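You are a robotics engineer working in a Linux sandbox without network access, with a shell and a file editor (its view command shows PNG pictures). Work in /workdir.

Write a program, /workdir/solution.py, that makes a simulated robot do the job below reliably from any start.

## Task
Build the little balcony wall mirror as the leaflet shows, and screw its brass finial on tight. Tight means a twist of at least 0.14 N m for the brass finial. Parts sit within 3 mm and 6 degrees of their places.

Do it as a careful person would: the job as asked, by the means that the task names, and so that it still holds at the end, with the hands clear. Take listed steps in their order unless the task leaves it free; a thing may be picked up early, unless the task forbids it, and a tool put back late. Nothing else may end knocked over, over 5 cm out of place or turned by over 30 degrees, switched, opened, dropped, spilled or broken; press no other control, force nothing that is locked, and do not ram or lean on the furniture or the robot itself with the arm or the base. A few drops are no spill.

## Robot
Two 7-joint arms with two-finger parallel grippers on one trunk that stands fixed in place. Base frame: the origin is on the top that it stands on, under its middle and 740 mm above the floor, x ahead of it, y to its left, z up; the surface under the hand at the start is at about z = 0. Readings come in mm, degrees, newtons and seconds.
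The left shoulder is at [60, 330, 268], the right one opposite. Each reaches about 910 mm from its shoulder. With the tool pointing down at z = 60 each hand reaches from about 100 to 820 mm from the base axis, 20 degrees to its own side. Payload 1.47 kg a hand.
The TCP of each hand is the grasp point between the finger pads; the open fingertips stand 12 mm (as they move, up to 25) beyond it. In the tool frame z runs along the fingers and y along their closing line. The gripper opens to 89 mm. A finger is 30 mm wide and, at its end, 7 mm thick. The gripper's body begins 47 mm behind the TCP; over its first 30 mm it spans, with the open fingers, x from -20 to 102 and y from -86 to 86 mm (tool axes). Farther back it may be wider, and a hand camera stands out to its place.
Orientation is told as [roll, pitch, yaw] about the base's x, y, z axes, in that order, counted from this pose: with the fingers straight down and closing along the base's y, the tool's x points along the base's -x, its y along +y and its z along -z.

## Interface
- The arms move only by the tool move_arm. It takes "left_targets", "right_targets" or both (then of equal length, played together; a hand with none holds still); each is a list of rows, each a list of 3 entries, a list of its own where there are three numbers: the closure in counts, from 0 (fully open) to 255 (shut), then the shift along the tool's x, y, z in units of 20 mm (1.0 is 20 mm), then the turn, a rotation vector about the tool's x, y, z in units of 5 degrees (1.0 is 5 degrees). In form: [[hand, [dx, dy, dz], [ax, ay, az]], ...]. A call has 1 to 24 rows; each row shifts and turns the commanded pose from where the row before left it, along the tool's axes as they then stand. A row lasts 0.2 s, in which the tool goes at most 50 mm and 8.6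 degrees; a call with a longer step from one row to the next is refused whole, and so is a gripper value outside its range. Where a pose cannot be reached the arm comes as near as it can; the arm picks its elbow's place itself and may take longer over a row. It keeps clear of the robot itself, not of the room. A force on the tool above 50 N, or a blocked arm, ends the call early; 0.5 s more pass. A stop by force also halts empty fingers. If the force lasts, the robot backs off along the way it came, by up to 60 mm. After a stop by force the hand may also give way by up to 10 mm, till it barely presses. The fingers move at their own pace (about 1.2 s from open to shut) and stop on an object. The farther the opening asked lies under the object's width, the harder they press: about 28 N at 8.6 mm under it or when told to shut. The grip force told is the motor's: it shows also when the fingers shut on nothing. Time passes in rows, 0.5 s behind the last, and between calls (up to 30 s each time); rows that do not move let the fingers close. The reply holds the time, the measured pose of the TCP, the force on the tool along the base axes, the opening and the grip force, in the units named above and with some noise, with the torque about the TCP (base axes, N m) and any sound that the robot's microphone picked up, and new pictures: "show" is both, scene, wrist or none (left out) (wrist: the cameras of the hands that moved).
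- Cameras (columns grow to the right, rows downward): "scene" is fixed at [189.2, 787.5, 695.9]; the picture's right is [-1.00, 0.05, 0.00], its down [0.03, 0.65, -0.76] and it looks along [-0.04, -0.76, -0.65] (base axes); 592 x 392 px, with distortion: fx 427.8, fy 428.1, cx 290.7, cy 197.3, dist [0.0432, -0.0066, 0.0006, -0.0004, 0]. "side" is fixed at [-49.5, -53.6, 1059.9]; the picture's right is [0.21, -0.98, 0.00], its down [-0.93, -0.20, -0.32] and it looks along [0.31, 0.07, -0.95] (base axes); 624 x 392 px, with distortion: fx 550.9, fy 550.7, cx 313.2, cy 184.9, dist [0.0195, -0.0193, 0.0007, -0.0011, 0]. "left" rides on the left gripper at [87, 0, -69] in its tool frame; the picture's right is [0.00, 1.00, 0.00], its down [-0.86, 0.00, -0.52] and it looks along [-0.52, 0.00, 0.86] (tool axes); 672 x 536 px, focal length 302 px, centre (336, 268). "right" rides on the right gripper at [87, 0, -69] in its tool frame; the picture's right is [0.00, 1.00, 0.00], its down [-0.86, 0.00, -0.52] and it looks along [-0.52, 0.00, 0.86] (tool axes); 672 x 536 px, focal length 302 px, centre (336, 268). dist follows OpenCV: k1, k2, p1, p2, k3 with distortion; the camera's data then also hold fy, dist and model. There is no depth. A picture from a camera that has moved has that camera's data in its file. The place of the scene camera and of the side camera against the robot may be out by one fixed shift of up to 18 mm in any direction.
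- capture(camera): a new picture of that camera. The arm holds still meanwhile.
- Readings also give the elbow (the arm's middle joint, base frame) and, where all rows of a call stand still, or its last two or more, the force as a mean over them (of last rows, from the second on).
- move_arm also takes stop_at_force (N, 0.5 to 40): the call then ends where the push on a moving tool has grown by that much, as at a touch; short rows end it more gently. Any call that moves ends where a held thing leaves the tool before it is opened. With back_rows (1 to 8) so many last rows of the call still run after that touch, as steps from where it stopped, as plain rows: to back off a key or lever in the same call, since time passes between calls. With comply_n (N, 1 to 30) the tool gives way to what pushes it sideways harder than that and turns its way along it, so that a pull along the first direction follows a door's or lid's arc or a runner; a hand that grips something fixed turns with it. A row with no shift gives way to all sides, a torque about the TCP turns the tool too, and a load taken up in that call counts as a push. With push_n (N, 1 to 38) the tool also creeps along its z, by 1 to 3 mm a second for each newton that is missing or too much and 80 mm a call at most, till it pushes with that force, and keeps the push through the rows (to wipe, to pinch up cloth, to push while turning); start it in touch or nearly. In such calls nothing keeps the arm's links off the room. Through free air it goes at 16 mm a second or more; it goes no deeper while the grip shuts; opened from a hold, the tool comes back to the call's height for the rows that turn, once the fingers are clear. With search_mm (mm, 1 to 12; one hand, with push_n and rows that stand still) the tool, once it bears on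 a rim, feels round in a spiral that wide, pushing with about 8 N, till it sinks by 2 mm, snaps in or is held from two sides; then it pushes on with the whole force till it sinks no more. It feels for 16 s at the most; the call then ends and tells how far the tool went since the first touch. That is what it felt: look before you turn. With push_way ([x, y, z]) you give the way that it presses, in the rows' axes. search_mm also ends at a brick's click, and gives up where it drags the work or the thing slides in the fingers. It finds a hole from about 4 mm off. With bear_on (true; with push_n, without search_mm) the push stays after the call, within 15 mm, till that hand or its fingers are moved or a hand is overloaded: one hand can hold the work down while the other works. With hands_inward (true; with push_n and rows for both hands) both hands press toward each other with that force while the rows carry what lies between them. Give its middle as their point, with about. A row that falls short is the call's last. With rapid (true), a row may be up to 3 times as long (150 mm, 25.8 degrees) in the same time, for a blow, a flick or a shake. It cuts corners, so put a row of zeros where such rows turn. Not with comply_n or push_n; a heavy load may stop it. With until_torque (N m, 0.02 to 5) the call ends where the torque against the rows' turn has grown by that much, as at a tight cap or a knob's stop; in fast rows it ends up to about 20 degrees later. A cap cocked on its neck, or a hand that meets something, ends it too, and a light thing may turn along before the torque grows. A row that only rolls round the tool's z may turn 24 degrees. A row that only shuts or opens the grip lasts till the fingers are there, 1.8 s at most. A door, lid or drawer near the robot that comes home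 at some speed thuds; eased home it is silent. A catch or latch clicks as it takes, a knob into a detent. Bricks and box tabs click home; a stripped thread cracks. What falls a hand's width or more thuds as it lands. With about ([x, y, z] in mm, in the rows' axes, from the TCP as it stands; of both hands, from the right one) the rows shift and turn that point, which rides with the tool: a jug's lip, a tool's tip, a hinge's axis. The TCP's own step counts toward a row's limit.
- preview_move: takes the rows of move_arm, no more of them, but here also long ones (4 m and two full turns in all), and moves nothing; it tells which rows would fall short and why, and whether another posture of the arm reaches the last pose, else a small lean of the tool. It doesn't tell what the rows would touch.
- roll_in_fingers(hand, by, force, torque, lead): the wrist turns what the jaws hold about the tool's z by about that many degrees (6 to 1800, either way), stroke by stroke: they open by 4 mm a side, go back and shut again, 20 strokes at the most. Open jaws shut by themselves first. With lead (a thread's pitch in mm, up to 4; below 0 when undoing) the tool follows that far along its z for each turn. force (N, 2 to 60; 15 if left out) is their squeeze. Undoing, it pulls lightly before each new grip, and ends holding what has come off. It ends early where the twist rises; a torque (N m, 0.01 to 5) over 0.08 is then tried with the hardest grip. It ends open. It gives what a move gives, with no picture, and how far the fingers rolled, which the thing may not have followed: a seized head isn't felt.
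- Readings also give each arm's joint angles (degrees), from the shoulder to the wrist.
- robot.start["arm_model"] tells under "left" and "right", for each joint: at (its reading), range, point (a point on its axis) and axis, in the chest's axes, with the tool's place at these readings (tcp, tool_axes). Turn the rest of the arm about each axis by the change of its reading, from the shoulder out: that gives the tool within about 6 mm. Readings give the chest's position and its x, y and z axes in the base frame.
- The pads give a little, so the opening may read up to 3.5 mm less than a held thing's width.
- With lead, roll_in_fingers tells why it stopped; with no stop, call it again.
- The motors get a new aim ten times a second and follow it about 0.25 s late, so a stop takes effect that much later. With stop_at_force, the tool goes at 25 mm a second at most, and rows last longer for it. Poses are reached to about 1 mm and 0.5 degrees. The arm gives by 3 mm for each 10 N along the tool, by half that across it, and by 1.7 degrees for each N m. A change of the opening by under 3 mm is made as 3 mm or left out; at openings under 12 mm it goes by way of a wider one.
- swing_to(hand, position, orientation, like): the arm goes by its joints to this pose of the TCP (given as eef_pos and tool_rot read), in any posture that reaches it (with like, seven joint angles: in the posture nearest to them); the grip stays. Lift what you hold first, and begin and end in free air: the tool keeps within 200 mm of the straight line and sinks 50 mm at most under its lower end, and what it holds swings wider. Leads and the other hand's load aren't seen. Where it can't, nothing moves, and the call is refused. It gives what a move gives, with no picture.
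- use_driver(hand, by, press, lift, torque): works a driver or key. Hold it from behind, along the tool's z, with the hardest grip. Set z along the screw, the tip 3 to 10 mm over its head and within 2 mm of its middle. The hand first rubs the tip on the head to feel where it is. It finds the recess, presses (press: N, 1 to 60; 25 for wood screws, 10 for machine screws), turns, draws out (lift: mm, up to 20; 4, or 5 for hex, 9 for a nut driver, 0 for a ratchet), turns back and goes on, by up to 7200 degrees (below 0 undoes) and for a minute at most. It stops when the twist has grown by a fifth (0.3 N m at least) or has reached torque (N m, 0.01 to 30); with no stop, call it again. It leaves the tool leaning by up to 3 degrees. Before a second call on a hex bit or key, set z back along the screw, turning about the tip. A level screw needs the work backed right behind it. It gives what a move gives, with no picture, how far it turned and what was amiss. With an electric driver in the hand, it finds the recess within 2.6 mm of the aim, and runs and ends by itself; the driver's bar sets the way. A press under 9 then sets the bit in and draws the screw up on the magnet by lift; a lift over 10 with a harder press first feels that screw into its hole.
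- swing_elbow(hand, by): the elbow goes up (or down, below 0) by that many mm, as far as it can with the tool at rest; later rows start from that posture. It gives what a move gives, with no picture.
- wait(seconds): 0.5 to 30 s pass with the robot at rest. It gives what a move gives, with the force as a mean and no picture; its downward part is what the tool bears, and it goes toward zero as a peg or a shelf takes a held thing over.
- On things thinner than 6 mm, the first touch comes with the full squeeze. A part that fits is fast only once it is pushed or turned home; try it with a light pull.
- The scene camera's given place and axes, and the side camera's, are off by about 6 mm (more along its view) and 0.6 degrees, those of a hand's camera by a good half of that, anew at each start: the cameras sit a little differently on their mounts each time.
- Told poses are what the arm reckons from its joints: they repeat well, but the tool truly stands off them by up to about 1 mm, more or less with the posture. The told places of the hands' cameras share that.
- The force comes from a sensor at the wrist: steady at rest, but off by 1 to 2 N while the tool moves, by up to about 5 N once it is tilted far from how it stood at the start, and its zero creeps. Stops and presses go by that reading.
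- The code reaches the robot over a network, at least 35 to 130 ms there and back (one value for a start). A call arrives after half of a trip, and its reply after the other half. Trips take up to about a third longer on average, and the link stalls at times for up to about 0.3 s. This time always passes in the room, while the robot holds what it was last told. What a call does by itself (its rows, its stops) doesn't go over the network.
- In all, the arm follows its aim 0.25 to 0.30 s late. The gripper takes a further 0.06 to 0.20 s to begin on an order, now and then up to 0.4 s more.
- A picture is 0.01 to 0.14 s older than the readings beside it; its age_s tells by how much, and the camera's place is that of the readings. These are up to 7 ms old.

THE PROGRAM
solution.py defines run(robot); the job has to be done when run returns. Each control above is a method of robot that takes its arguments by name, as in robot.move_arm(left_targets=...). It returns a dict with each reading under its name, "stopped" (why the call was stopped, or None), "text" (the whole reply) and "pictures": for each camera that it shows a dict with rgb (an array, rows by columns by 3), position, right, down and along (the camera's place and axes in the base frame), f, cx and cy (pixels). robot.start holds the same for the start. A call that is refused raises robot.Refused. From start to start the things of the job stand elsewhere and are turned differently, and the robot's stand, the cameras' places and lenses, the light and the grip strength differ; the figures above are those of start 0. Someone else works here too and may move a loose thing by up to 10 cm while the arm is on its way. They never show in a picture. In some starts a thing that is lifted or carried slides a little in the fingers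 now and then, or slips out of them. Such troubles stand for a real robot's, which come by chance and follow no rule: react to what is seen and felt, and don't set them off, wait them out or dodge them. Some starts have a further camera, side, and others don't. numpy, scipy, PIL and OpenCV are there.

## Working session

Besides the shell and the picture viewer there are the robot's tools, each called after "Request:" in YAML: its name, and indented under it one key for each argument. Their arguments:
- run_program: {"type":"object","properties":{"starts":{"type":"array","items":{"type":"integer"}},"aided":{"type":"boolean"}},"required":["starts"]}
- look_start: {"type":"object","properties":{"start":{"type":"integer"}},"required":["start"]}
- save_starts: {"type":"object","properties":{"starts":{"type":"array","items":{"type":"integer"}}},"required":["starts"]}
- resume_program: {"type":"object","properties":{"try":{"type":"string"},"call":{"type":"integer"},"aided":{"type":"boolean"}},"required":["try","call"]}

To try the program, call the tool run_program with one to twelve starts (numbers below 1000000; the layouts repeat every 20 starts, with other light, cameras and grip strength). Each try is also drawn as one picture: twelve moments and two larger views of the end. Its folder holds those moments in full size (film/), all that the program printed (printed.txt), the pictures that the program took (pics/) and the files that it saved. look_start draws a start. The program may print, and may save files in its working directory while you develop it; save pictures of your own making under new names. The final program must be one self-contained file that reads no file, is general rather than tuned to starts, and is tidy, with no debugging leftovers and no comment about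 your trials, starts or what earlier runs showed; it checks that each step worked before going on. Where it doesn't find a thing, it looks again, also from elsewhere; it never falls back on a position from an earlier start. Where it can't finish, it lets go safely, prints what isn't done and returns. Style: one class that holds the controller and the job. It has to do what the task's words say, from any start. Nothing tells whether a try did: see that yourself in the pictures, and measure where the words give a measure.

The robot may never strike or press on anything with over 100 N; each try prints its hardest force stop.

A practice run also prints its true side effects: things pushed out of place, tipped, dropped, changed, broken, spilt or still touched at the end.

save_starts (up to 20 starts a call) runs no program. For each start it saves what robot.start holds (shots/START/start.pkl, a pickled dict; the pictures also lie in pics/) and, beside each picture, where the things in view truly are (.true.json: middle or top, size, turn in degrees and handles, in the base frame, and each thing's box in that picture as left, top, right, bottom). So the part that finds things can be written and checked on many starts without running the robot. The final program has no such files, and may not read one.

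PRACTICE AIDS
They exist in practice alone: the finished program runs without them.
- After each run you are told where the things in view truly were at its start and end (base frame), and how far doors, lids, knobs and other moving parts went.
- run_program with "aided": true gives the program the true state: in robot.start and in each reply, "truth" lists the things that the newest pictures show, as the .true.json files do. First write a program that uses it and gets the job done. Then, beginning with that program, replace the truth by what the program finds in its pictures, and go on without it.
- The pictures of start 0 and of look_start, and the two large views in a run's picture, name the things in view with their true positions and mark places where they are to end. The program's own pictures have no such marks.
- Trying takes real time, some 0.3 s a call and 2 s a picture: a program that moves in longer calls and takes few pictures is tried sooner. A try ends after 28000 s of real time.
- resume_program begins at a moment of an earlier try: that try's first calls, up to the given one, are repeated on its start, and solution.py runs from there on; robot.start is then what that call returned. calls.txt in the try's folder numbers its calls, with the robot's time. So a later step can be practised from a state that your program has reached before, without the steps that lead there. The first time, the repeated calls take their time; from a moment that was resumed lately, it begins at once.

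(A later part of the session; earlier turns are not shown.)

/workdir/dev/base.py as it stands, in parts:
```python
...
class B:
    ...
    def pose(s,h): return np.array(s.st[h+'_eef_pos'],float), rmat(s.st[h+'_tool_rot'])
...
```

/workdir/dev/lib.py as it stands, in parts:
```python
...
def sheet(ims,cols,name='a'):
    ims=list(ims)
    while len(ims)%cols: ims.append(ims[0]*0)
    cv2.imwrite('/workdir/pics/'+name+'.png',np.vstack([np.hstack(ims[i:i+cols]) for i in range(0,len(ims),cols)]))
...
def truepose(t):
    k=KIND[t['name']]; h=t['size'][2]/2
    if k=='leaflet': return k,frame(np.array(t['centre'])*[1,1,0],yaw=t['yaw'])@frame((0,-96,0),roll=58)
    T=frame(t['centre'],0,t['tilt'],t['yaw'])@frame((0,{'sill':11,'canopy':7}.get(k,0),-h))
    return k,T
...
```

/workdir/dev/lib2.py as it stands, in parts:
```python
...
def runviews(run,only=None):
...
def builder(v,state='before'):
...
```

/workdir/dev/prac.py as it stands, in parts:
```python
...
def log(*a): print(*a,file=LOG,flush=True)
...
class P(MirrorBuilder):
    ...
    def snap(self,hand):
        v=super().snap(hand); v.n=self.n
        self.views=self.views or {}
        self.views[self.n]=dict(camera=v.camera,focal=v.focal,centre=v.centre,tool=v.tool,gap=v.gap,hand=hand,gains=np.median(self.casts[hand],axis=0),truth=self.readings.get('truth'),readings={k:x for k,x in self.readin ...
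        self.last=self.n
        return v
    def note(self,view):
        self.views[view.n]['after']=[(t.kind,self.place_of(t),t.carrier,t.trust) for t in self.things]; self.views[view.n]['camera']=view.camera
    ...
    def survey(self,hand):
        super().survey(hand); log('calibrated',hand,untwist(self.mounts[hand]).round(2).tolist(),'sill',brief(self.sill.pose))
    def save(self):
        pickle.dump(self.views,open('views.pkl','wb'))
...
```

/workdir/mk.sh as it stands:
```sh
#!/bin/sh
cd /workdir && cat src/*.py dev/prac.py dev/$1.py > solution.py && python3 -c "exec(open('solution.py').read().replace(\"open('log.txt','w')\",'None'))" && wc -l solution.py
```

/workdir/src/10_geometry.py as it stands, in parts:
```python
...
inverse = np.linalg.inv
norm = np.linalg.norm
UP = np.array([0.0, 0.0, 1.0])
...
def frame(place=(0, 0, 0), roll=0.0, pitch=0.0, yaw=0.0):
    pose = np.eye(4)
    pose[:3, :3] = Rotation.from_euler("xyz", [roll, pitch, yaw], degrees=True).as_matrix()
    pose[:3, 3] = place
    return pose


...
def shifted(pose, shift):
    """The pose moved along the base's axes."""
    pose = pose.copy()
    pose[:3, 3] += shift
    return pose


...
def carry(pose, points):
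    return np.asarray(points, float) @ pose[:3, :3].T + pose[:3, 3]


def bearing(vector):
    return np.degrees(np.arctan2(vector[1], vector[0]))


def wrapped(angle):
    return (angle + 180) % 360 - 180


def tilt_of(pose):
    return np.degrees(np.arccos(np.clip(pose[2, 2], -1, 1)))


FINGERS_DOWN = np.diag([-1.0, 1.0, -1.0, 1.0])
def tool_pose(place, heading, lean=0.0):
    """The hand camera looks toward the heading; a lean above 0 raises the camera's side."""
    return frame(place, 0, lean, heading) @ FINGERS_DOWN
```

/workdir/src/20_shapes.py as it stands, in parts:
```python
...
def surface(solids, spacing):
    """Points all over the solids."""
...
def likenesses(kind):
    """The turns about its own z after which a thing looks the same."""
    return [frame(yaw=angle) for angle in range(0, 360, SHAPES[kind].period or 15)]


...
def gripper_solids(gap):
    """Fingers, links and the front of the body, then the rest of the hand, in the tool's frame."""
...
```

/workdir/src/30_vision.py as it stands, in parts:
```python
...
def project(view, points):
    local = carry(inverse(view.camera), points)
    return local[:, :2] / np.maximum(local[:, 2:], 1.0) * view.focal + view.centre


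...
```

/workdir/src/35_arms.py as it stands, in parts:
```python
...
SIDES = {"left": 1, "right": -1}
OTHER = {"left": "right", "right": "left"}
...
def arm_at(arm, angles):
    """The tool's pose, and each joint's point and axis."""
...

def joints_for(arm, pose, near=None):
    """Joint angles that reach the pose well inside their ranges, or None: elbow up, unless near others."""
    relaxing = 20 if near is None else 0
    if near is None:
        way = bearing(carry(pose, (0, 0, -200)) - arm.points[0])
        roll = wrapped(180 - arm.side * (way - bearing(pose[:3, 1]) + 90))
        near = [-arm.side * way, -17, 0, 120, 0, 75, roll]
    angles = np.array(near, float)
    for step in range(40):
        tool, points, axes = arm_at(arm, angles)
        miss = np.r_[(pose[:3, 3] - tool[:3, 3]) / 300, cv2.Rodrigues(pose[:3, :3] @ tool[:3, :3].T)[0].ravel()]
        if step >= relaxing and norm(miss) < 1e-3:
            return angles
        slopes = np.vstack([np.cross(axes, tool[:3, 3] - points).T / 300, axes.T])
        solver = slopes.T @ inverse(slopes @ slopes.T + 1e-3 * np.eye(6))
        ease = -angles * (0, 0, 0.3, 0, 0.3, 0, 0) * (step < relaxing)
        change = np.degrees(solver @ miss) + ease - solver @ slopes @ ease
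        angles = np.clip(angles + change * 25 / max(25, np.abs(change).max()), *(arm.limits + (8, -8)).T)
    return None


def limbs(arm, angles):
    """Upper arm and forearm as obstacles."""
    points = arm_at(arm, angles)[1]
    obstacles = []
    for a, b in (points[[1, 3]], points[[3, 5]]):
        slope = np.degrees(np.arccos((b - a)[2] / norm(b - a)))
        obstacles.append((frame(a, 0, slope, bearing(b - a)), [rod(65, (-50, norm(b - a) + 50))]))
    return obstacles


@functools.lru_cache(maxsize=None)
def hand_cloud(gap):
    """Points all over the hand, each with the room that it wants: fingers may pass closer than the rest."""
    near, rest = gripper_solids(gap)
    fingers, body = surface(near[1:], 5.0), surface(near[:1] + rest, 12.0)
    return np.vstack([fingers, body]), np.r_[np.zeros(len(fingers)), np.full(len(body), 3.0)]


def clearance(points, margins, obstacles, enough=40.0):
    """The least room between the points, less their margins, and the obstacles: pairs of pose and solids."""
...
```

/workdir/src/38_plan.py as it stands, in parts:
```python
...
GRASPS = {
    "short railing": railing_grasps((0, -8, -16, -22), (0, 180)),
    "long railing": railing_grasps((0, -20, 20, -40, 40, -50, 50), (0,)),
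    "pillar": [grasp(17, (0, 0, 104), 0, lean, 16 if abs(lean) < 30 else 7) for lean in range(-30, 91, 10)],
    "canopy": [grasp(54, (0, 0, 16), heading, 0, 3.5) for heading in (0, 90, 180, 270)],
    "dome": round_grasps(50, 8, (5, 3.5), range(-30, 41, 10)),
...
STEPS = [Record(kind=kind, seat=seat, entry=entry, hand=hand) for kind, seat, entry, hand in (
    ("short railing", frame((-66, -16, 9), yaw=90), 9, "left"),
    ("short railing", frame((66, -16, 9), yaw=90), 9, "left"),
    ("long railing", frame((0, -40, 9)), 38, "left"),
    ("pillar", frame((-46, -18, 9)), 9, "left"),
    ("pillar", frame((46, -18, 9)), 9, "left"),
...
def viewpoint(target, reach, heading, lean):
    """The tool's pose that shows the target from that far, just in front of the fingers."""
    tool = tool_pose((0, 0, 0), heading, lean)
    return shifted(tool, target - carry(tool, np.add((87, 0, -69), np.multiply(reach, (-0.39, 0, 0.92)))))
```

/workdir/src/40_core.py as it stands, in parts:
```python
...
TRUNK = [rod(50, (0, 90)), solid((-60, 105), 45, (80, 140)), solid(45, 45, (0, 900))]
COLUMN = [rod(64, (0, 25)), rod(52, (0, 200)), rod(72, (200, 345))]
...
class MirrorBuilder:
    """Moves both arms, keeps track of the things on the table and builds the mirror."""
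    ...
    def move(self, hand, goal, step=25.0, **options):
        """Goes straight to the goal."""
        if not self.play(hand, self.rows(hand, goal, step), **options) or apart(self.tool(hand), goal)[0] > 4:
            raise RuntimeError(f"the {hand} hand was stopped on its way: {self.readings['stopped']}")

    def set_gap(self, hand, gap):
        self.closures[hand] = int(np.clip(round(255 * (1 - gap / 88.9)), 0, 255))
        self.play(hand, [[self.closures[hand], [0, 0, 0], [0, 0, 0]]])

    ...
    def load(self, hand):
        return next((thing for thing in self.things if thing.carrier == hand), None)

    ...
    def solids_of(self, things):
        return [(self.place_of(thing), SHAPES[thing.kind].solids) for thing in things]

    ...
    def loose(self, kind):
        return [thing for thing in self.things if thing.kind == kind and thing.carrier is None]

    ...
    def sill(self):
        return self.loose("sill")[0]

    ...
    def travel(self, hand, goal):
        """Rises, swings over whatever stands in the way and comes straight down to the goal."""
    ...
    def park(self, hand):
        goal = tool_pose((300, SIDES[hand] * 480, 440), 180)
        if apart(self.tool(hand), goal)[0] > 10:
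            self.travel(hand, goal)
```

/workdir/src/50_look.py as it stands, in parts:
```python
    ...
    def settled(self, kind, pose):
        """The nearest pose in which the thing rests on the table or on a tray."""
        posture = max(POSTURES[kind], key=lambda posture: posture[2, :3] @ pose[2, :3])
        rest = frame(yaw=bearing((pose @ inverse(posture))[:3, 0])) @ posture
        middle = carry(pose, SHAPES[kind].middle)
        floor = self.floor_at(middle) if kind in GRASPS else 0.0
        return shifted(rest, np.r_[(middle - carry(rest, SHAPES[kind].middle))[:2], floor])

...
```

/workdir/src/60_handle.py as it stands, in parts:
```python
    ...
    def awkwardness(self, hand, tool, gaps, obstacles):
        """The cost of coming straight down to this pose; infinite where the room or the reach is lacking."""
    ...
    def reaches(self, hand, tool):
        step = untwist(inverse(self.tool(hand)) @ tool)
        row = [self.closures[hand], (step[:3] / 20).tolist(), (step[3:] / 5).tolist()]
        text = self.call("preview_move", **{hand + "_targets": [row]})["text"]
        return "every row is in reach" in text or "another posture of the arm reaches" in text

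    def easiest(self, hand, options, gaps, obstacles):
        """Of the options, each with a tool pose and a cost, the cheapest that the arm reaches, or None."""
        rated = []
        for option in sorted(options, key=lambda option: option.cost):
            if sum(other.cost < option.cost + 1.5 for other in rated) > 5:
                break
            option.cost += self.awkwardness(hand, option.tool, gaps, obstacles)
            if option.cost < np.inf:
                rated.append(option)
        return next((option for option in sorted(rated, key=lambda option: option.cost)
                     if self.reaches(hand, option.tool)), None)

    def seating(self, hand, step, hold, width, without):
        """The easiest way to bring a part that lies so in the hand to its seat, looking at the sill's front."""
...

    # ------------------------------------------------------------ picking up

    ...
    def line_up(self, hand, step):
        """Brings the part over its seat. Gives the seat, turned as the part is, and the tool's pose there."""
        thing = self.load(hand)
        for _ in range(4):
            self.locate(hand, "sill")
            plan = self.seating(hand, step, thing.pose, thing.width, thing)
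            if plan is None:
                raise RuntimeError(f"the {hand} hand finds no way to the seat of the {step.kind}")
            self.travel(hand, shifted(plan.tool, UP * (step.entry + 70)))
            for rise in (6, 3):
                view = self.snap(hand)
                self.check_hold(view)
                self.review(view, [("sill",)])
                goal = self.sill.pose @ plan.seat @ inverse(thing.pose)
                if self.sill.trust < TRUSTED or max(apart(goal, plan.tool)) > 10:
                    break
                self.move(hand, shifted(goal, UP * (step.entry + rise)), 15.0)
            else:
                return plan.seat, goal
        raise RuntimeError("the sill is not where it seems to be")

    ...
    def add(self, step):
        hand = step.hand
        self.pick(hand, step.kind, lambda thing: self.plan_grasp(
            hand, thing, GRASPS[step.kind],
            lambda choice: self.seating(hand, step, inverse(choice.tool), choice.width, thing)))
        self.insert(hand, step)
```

```bash
cd /workdir && python3 - <<'E'
s=open('src/35_arms.py').read()
a=s.index('def joints_for'); b=s.index('def limbs')
s=s[:a]+'''def joints_for(arm, pose, near=None):
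    """Joint angles that reach the pose well inside their ranges, or None: elbow up, unless near others."""
    if near is not None:
        return solve_joints(arm, pose, near, 0)
    way = bearing(carry(pose, (0, 0, -200)) - arm.points[0])
    roll = 180 - arm.side * (way - bearing(pose[:3, 1]) + 90)
    for swing in (0, -1, 1):
        seed = [-arm.side * way + 45 * swing, -17, -30 * swing, 120, 50 * swing, 75, wrapped(roll - 60 * swing)]
        angles = solve_joints(arm, pose, seed, 20)
        if angles is not None and arm_at(arm, angles)[1][3, 2] > 330:
            return angles
    return None


def solve_joints(arm, pose, seed, relaxing):
    """For the first so many steps the spare freedom straightens the arm and draws it from its limits."""
    low, high = (arm.limits + (7, -7)).T
    angles = np.array(seed, float)
    for step in range(40):
        tool, points, axes = arm_at(arm, angles)
        miss = np.r_[(pose[:3, 3] - tool[:3, 3]) / 300, cv2.Rodrigues(pose[:3, :3] @ tool[:3, :3].T)[0].ravel()]
        if step >= relaxing and norm(miss) < 1e-3:
            return angles
        slopes = np.vstack([np.cross(axes, tool[:3, 3] - points).T / 300, axes.T])
        ease = (np.clip(angles, low + 15, high - 15) - angles - angles * (0, 0, 0.1, 0, 0.1, 0, 0)) * (step < relaxing)
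        free = np.ones(7)
        for _ in range(2):
            solver = (slopes * free).T @ inverse(slopes * free @ slopes.T + 1e-3 * np.eye(6))
            change = np.degrees(solver @ miss) + ease * free - solver @ slopes @ (ease * free)
            free = 1.0 * ((angles > low) | (change > 0)) * ((angles < high) | (change < 0))
            if free.all():
                break
        angles = np.clip(angles + change * 25 / max(25, np.abs(change).max()), low, high)
    return None


'''+s[b:]
open('src/35_arms.py','w').write(s)
E
cat > dev/t16.py <<'E'
exec(open('/workdir/dev/lib2.py').read())
np.set_printoptions(precision=0)
v=runviews('011_start0',[34])[34]; b=builder(v,'after')
for h,s in (('left',1),('right',-1)):
  arm=b.arms[h]
  for x in (170,200,230,264,300,400):
    t0=time.time(); R=[joints_for(arm,tool_pose((x,s*305,z),s*hd,l)) for z,l,hd in((50,0,-91),(115,0,180),(115,0,30))]
    print(x,[(r,arm_at(arm,r)[1][3].round()) if r is not None else None for r in R],'%.2f'%(time.time()-t0))
E
python3 dev/t16.py | sed 's/array//g; s/\. */ /g; s/, */ /g'
```

```text
170 [None None None] 0 07
200 [None None None] 0 08
230 [None None None] 0 05
264 [None (([ 37  -59  -37  174  -35  64  33 ]) ([-104  494  455 ])) (([  37  -59  -36  174  -35  64  -117 ]) ([-104  493  455 ]))] 0 03
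300 [(([ 20  -24  -18  174  -15  30  105 ]) ([ -6  371  556 ])) (([  6  -39  0  170  -0  49  6 ]) ([-83  345  529 ])) (([   6  -39  0  170  -0  49  -144 ]) ([-83  345  529 ]))] 0 02
400 [(([  4  -3  0  155  -0  28  93 ]) ([ 96  327  564 ])) (([  4  -14  0  152  -0  42  4 ]) ([ 39  332  565 ])) (([   4  -14  0  152  -0  42  -146 ]) ([ 39  332  565 ]))] 0 01
170 [None None None] 0 07
200 [None None None] 0 07
230 [None None None] 0 05
264 [None (([-24  -59  37  174  35  64  -20 ]) ([-139  -209  454 ])) (([  37  -59  -37  174  -35  64  -116 ]) ([-104  -496  453 ]))] 0 03
300 [(([ 21  -25  -20  174  -16  30  106 ]) ([  -6  -374  555 ])) (([  6  -39  0  170  0  49  6 ]) ([ -83  -345  529 ])) (([   6  -39  -0  170  0  49  -144 ]) ([ -83  -345  529 ]))] 0 02
400 [(([  4  -3  -0  155  0  28  93 ]) ([  97  -327  564 ])) (([  4  -14  -0  152  0  42  4 ]) ([  39  -332  565 ])) (([   4  -14  -0  152  0  42  -146 ]) ([  39  -332  565 ]))] 0 01
```

```bash
cd /workdir && cat > dev/t16.py <<'E'
exec(open('/workdir/dev/lib2.py').read())
np.set_printoptions(precision=0)
v=runviews('011_start0',[34])[34]; b=builder(v,'after'); arm=b.arms['left']; rng=np.random.default_rng(0)
for p,hd in (((264,305,50),-91),((210,295,115),180),((175,-386+660,25),90)):
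    print(p); R=[]
    for i in range(150):
        r=solve_joints(arm,tool_pose(p,hd,0),rng.uniform(*arm.limits.T),0)
        if r is not None and r[1]<60:
            P=arm_at(arm,r)[1]
            if P[3,2]>300: R.append((P[3,2],r,P[3],P[5]))
    for z,r,e,w in sorted(R,key=lambda x:-x[0])[:24:3]: print('  ',r,e,w)
E
python3 dev/t16.py
```

```text
(264, 305, 50)
   [ -80.   -6.   83.  152. -168.  -29.  -99.] [107. 299. 560.] [339. 316. 297.]
   [ 95.  -6. -83. 152. 168. -29. -69.] [113. 349. 560.] [334. 276. 297.]
   [-85.   6.  97. 152. 168. -29. -69.] [113. 349. 560.] [334. 276. 297.]
   [  99.    6.  -97.  152. -168.  -29.  -99.] [107. 299. 560.] [339. 316. 297.]
   [ -82.   -6.   84.  152. -168.  -29.  -99.] [108. 299. 560.] [339. 316. 297.]
   [-84.   6.  96. 152. 168. -29. -69.] [114. 349. 560.] [335. 276. 297.]
   [  95.   15.  -99.  154. -150.  -32. -121.] [106. 256. 553.] [329. 343. 297.]
   [  92.   27. -101.  157. -134.  -38. -141.] [108. 206. 534.] [313. 363. 297.]
(210, 295, 115)
   [ -25.  -26.   28.  160. -163.  -45.  168.] [ -8. 271. 552.] [284. 311. 362.]
   [-119.   29.  146.  160.  158.  -46. -134.] [ 35. 435. 546.] [263. 240. 362.]
   [ -63.  -46.   49.  164. -140.  -57.  132.] [ 10. 147. 497.] [261. 352. 362.]
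   [104. -63. -55. 167. 129. -71. -88.] [161. 561. 426.] [207. 219. 362.]
   [ -84.  -74.   58.  169. -125.  -80.  106.] [ 76.  53. 376.] [230. 368. 362.]
   [115. -82. -59. 170. 122. -88. -74.] [223. 571. 334.] [188. 222. 362.]
(175, 274, 25)
   [  -8.   -9.   27.  168. -168.  -21.   98.] [ 62. 306. 565.] [250. 264. 272.]
   [ 60.  -9. -27. 168. 168. -21. 134.] [ 80. 343. 565.] [230. 221. 272.]
   [-115.   10.  149.  168.  166.  -21.  137.] [ 82. 347. 564.] [227. 218. 272.]
   [-111.   11.  146.  168.  164.  -21.  141.] [ 84. 351. 564.] [223. 215. 272.]
   [ 76. -12. -39. 169. 159. -22. 147.] [ 87. 358. 563.] [217. 211. 272.]
   [ 147.   14. -135.  170. -154.  -23.   77.] [ 51. 280. 561.] [249. 291. 272.]
   [ 145.   15. -133.  170. -151.  -23.   74.] [ 49. 276. 561.] [248. 296. 272.]
   [-85.  18. 129. 171. 145. -25. 168.] [105. 386. 557.] [191. 200. 272.]
```

```bash
cd /workdir && python3 - <<'E'
s=open('src/60_handle.py').read()
a=s.index('    def easiest'); b=s.index('    # ------------------------------------------------------------ picking up')
s=s[:a]+'''    def ranked(self, hand, options, gaps, obstacles):
        """Of the options, each with a tool pose and a cost, those that have room, the cheapest first."""
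        rated = []
        for option in sorted(options, key=lambda option: option.cost):
            if sum(other.cost < option.cost + 1.5 for other in rated) > 3:
                break
            option.cost += self.awkwardness(hand, option.tool, gaps, obstacles)
            if option.cost < np.inf:
                rated.append(option)
        return sorted(rated, key=lambda option: option.cost)

    def seatings(self, hand, step, hold, width, without):
        """The ways to bring a part that lies so in the hand to its seat; best is to face the sill's front."""
        options = []
        for turn in likenesses(step.kind):
            tool = self.sill.pose @ step.seat @ turn @ inverse(hold)
            facing = np.cos(np.radians(bearing(tool[:3, 1]) - 90 - bearing(self.sill.pose[:3, 1])))
            options.append(Record(tool=tool, seat=step.seat @ turn, cost=1 - facing))
        return self.ranked(hand, options, (width, width + 10), self.obstacles(hand, without))

    def plan_grasp(self, hand, thing, grasps, sequel):
        """The cheapest grasp, counting the cheapest of the ways on from there that the sequel lists."""
        plans, obstacles, own = [], self.obstacles(hand, thing), self.solids_of([thing])
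        for choice in sorted(grasps, key=lambda choice: choice.cost) + [None]:
            while plans and (choice is None or plans[0].cost < choice.cost + 3):
                plan = plans.pop(0)
                if self.reaches(hand, plan.tool):
                    return plan
            if choice is None:
                return None
            gap = choice.width + 16
            tools = [thing.pose @ turn @ choice.tool for turn in likenesses(thing.kind)]
            options = [Record(tool=tool, grasp=choice, cost=choice.cost + tilt_of(tool @ FINGERS_DOWN) / 30)
                       for tool in tools if abs(tool[2, 1]) < 0.1 and tool[2, 2] < -0.4]
            if options and clearance(carry(options[0].tool, hand_cloud(gap)[0]), 0.0, own) > 3:
                options = self.ranked(hand, options, (choice.width, gap), obstacles)
                for onward in sequel(choice)[:1] if options else ():
                    plans += [Record(tool=option.tool, grasp=choice, cost=option.cost + onward.cost) for option in options]
                    plans.sort(key=lambda plan: plan.cost)

'''+s[b:]
s=s.replace('''            plan = self.seating(hand, step, thing.pose, thing.width, thing)
''','''            plans = self.seatings(hand, step, thing.pose, thing.width, thing)
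            plan = next((plan for plan in plans if self.reaches(hand, plan.tool)), None)
''').replace('self.seating(hand, step, inverse','self.seatings(hand, step, inverse')
open('src/60_handle.py','w').write(s)
E
cat > dev/t18.py <<'E'
exec(open('/workdir/dev/lib2.py').read())
exec('KIND='+open('/workdir/dev/lib.py').read().split('KIND=')[1].split('def loadview')[0])
import json
np.set_printoptions(precision=0)
def layout(s):
    st=pickle.load(open(f'/workdir/shots/{s}/start.pkl','rb')); b=MirrorBuilder(Record(start=st)); seen=set()
    for f in glob.glob(f'/workdir/shots/{s}/pics/*.true.json'):
        for t in json.load(open(f))['things']:
            key=(t['name'],tuple(t['centre']))
            if key in seen: continue
            seen.add(key); k,T=truepose(t); b.things.append(Record(kind=k,pose=T,carrier=None,trust=1,lead=0))
    for t in b.things:
        if t.kind in GRASPS: t.pose=b.settled(t.kind,t.pose)
    if not b.loose('leaflet'): b.things.append(Record(kind='leaflet',pose=frame((450,-250,0),yaw=-90)@frame(roll=58),carrier=None,trust=1,lead=0))
    for h in SIDES:
        P=tool_pose((PARK[0],SIDES[h]*PARK[1],PARK[2]),180); b.readings[h+'_eef_pos']=P[:3,3]; b.readings[h+'_tool_rot']=[0,0,180]; b.readings[h+'_joint angles']=joints_for(b.arms[h],P)
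    b.reaches=lambda *a:True
    return b
PARK=(250,480,520)
if __name__=='__main__':
  for s in map(int,sys.argv[1].split(',')):
    b=layout(s); out=[]; t0=time.time()
    for st in STEPS[:7]:
        th=b.loose(st.kind)[0]; o=''
        for h in (st.hand,OTHER[st.hand]):
            p=b.plan_grasp(h,th,GRASPS[st.kind],lambda c:b.seatings(h,st,inverse(c.tool),c.width,th))
            o+=h[0]+('%.0f/%.0f'%(p.cost,np.degrees(np.arcsin(p.tool[2,0]))) if p else '--')+' '
            if p and p.cost<7: break
        out.append(o.ljust(14)); th.carrier='sill'; th.pose=st.seat
    print(s,'|'.join(out),'%.0fs'%(time.time()-t0),flush=True)
E
(python3 dev/t18.py 0,1,2,3,4,5,6,7,8,9 > /tmp/o1 &  python3 dev/t18.py 10,11,12,13,14,15,16,17,18,19 > /tmp/o2; wait); cat /tmp/o1 /tmp/o2
```

```text
0 l7/-20        |l-- r--       |l8/-10 r7/10  |l6/-10        |l6/-10        |r4/0          |r4/0           33s
1 l5/-10        |l-- r--       |l7/10 r8/20   |l5/-10        |l5/-10        |r3/0          |r9/-20 l8/-20  46s
2 l6/-10        |l-- r--       |l8/-10 r7/10  |l6/-10        |l7/-30        |r4/0          |r8/-20 l4/-10  42s
3 l6/-10        |l-- r--       |l7/-10 r7/-10 |l5/0          |l5/0          |r4/0          |r8/-20 l6/-20  48s
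4 l8/-10 r--    |l-- r--       |l7/-10 r7/-10 |l5/0          |l5/0          |r4/0          |r9/-30 l6/-20  53s
5 l7/-10 r--    |l-- r--       |l8/-10 r7/10  |l6/-10        |l7/10         |r4/0          |r8/20 l3/0     62s
6 l7/-10        |l-- r--       |l8/-30 r8/-30 |l5/0          |l6/10         |r3/0          |r4/0           34s
7 l6/-10        |l-- r--       |l8/10 r7/10   |l5/0          |l5/-10        |r3/0          |r6/-10         37s
8 l9/-30 r--    |l-- r--       |l9/-20 r7/-10 |l9/-30 r5/-30 |l6/-10        |r4/0          |r6/10          37s
9 l6/-10        |l-- r--       |l7/10 r8/-20  |l5/0          |l5/0          |r3/0          |r-- l--        44s
10 l6/-10        |l-- r--       |l8/-10 r7/-10 |l5/-10        |l5/0          |r4/0          |r4/0           33s
11 l7/-10 r--    |l-- r--       |l8/-10 r7/10  |l6/-10        |l6/10         |r3/0          |r6/10          48s
12 l6/-30        |l-- r--       |l8/-30 r7/10  |l6/-30        |l6/-10        |r3/0          |r8/20 l4/0     56s
13 l6/-10        |l-- r--       |l8/-10 r7/-10 |l6/-10        |l6/-10        |r3/0          |r4/0           35s
14 l6/-10        |l-- r--       |l8/-10 r9/-40 |l5/0          |l6/0          |r3/0          |r6/-10         44s
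15 l8/10 r--     |l-- r--       |l8/10 r7/-10  |l6/-10        |l5/-10        |r4/0          |r9/-30 l8/-30  50s
16 l6/-10        |l-- r--       |l7/-10        |l4/0          |l3/0          |r5/0          |r9/-20 l--     49s
17 l6/-10        |l-- r--       |l7/10 r7/-10  |l5/0          |l4/0          |r4/0          |r9/-20 l3/0    38s
18 l6/-10        |l-- r--       |l7/10 r7/10   |l5/0          |l5/-10        |r4/0          |r6/10          34s
19 l6/-10        |l-- r--       |l7/-10 r7/10  |l5/0          |l5/0          |r4/0          |r6/-10         31s
```

```bash
cd /workdir && cat > dev/t19.py <<'E'
exec(open('/workdir/dev/t18.py').read().split("if __name__")[0])
np.set_printoptions(precision=1)
b=layout(int(sys.argv[1])); st=STEPS[0]; th=b.loose(st.kind)[0]; th.carrier='sill'; th.pose=st.seat
st=STEPS[1]; th=b.loose(st.kind)[0]; print(th.pose[:3,3])
def cl(tool,gap,obs):
    p,m=hand_cloud(gap); L=[(round(clearance(carry(tool,p),m,[o]),1),i) for i,o in enumerate(obs)]; return min(L)
obs=b.obstacles('left',th); print([(i+7,t.kind) for i,t in enumerate(t for t in b.things if t is not th)])
for g in GRASPS['short railing']:
    if g.tool[0,3]<-18: print(g.tool[:3,3],round(np.degrees(np.arcsin(g.tool[2,0]))),'pick',cl(th.pose@g.tool,22,obs),cl(shifted(th.pose@g.tool,UP*20),22,obs),'seat',cl(b.sill.pose@st.seat@g.tool,16,obs),joints_for(b.arms['left'],th.pose@g.tool) is not None)
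E
python3 dev/t19.py 4 | sed 's/np.float64//g'
```

```text
[308. 228.   5.]
[(7, 'sill'), (8, 'short railing'), (9, 'long railing'), (10, 'pillar'), (11, 'pillar'), (12, 'canopy'), (13, 'dome'), (14, 'finial'), (15, 'railing tray'), (16, 'leaflet'), (17, 'canopy tray')]
[-18.1   0.   42. ] -40 pick ((-6.3), 10) ((-5.0), 10) seat ((-46.9), 1) True
[-18.1   0.   42. ] 40 pick ((-6.3), 10) ((-5.0), 10) seat ((-46.9), 1) True
[-26.1   0.   42. ] -40 pick ((-7.1), 10) ((-4.7), 10) seat ((-47.2), 1) True
[-23.8   0.   43.6] -30 pick ((-4.5), 10) ((-0.4), 10) seat ((-36.4), 1) True
[-21.4   0.   44.7] -20 pick ((0.4), 11) ((2.5), 11) seat ((-32.7), 1) True
[-18.7   0.   45.4] -10 pick ((-7.0), 11) ((-1.4), 11) seat ((-29.5), 1) True
[-18.7   0.   45.4] 10 pick ((-7.0), 11) ((-1.4), 11) seat ((4.5), 1) True
[-21.4   0.   44.7] 20 pick ((0.4), 11) ((2.5), 11) seat ((-12.4), 1) True
[-23.8   0.   43.6] 30 pick ((-4.5), 10) ((-0.4), 10) seat ((-36.4), 1) True
[-26.1   0.   42. ] 40 pick ((-7.1), 10) ((-4.7), 10) seat ((-47.2), 1) True
[-32.1   0.   42. ] -40 pick ((-7.1), 10) ((-7.6), 10) seat ((-46.6), 1) True
[-29.8   0.   43.6] -30 pick ((-7.0), 10) ((-1.5), 10) seat ((-40.6), 1) True
[-27.4   0.   44.7] -20 pick ((-1.8), 10) ((5.9), 11) seat ((-32.7), 1) True
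[-24.7   0.   45.4] -10 pick ((-4.5), 11) ((-0.8), 11) seat ((-29.5), 1) True
[-22.    0.   45.7] 0 pick ((-7.5), 11) ((-4.3), 11) seat ((-27.3), 1) True
[-19.3   0.   45.4] 10 pick ((-7.0), 11) ((-5.8), 11) seat ((-10.0), 1) True
[-19.3  -0.   45.4] -10 pick ((-7.0), 11) ((-5.8), 11) seat ((0.2), 7) True
[-22.    0.   45.7] 0 pick ((-7.5), 11) ((-4.3), 11) seat ((-3.0), 7) True
[-24.7   0.   45.4] 10 pick ((-4.5), 11) ((-0.8), 11) seat ((-0.6), 1) True
[-27.4   0.   44.7] 20 pick ((-1.8), 10) ((5.9), 11) seat ((-14.5), 1) True
[-29.8   0.   43.6] 30 pick ((-7.0), 10) ((-1.5), 10) seat ((-40.6), 1) True
[-32.1   0.   42. ] 40 pick ((-7.1), 10) ((-7.6), 10) seat ((-46.6), 1) True
```

```bash
cd /workdir && cat > dev/run_x.py <<'E'
def run(robot):
    b=P(robot)
    try:
        b.survey('right')
        b.park('right')
        b.travel('left',tool_pose((400,120,250),180,0)); b.set_gap('left',22)
        def shot(c,hd,lean,reach=260):
            try: b.travel('right',viewpoint(np.array(c,float),reach,hd,lean)); b.note(b.snap('right'))
            except RuntimeError as e: print(e)
        c=(400,120,300)
        # side view (along the closing line) and face view
        shot(c,90,-59,300)
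        b.move('left',tool_pose((400,120,250),-90,0)); shot(c,90,-59,300)
        b.set_gap('left',6); b.note(b.snap('right'))
        b.set_gap('left',66); b.note(b.snap('right'))
        b.park('left')
        shot((40,0,100),180,-30,400); shot((40,0,100),110,-30,400); shot((60,-330,150),180,-30,400)
    except Exception: log(traceback.format_exc()); print(traceback.format_exc()[-200:])
    b.save()
E
./mk.sh run_x
```

```text
1300 solution.py
```

Request:
run_program:
  starts: [2]

```text
start 2: the program ran to its end; ended at 78 s after 42 calls; force stops 0; side effects: none; picture: runs/013_start2/film.png
truly, at the start (base frame, mm): mirror wall sill middle [255.0, 89.0, 88.0], turned 79.0 degrees; short railing middle [250.0, 412.0, 24.0], turned -101.0 degrees; short railing middle [232.0, 318.0, 24.0], turned -101.0 degrees; long railing middle [300.0, 353.0, 24.0], turned -101.0 degrees; turned pillar middle [197.0, 414.0, 66.0], turned -101.0 degrees; turned pillar middle [182.0, 335.0, 66.0], turned -101.0 degrees; red canopy middle [304.0, -222.0, 16.0], turned -91.0 degrees; white dome middle [39.0, -208.0, 14.0], turned 51.0 degrees; brass finial middle [122.0, -160.0, 10.0], turned -119.0 degrees; balcony mirror leaflet middle [493.0, -254.0, 133.0], turned -94.0 degrees
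truly, at the end (base frame, mm): mirror wall sill middle [255.0, 89.0, 88.0], turned 79.0 degrees; short railing middle [250.0, 412.0, 24.0], turned -101.0 degrees; short railing middle [232.0, 318.0, 24.0], turned -101.0 degrees; long railing middle [300.0, 353.0, 24.0], turned -101.0 degrees; turned pillar middle [197.0, 414.0, 66.0], turned -101.0 degrees; turned pillar middle [182.0, 335.0, 66.0], turned -101.0 degrees; red canopy middle [304.0, -222.0, 16.0], turned -91.0 degrees; white dome middle [39.0, -208.0, 14.0], turned 51.0 degrees; brass finial middle [122.0, -160.0, 10.0], turned -119.0 degrees; balcony mirror leaflet middle [493.0, -254.0, 133.0], turned -94.0 degrees; canopy tray middle [265.0, -221.0, 7.0], turned -91.0 degrees
```

```bash
cd /workdir && cat > dev/t20.py <<'E'
exec(open('/workdir/dev/lib2.py').read())
V=runviews('013_start2'); ns=sorted(V)[-7:]; print(ns)
def wire(im,v,pose,solids,S,o,col):
    for bx in solids:
        P=carry(pose,surface([bx],max(bx.high-bx.low)/6)); P=P[carry(inverse(v.camera),P)[:,2]>20]
        if len(P): cv2.polylines(im,[cv2.convexHull((((project(v,P)-o+0.5)*S-0.5)*16).astype(np.int32))],True,col,1,cv2.LINE_AA,4)
ims=[]
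if sys.argv[1]=='g':
  for n in ns[:4]:
    v=V[n]; b=builder(v); T=b.tool('left'); c=project(v,carry(T,[(20,0,-50)]))[0]; o=(c-(125,110)).astype(int); S=3
    im=cv2.resize((255*np.clip(v.image[o[1]:o[1]+220,o[0]:o[0]+250,::-1]/255,0,1)**0.55).astype(np.uint8),None,fx=S,fy=S,interpolation=cv2.INTER_CUBIC)
    a,r=gripper_solids(b.gap('left')); wire(im,v,T,a,S,o,(0,255,0)); wire(im,v,T,r,S,o,(0,0,255)); ims.append(im[::-1,::-1])
else:
  for n in ns[4:]:
    v=V[n]; im=np.ascontiguousarray((255*np.clip(v.image[...,::-1]/255,0,1)**0.6).astype(np.uint8)); wire(im,v,np.eye(4),TRUNK,1,0,(0,255,0))
    for s in(-1,1): wire(im,v,frame((60,330*s,0)),COLUMN,1,0,(0,0,255))
    ims.append(im[::-1,::-1])
sheet(ims,2,sys.argv[2])
E
python3 dev/t20.py g a; python3 dev/t20.py t b
```

```text
[25, 28, 30, 32, 35, 39, 42]
[25, 28, 30, 32, 35, 39, 42]
```

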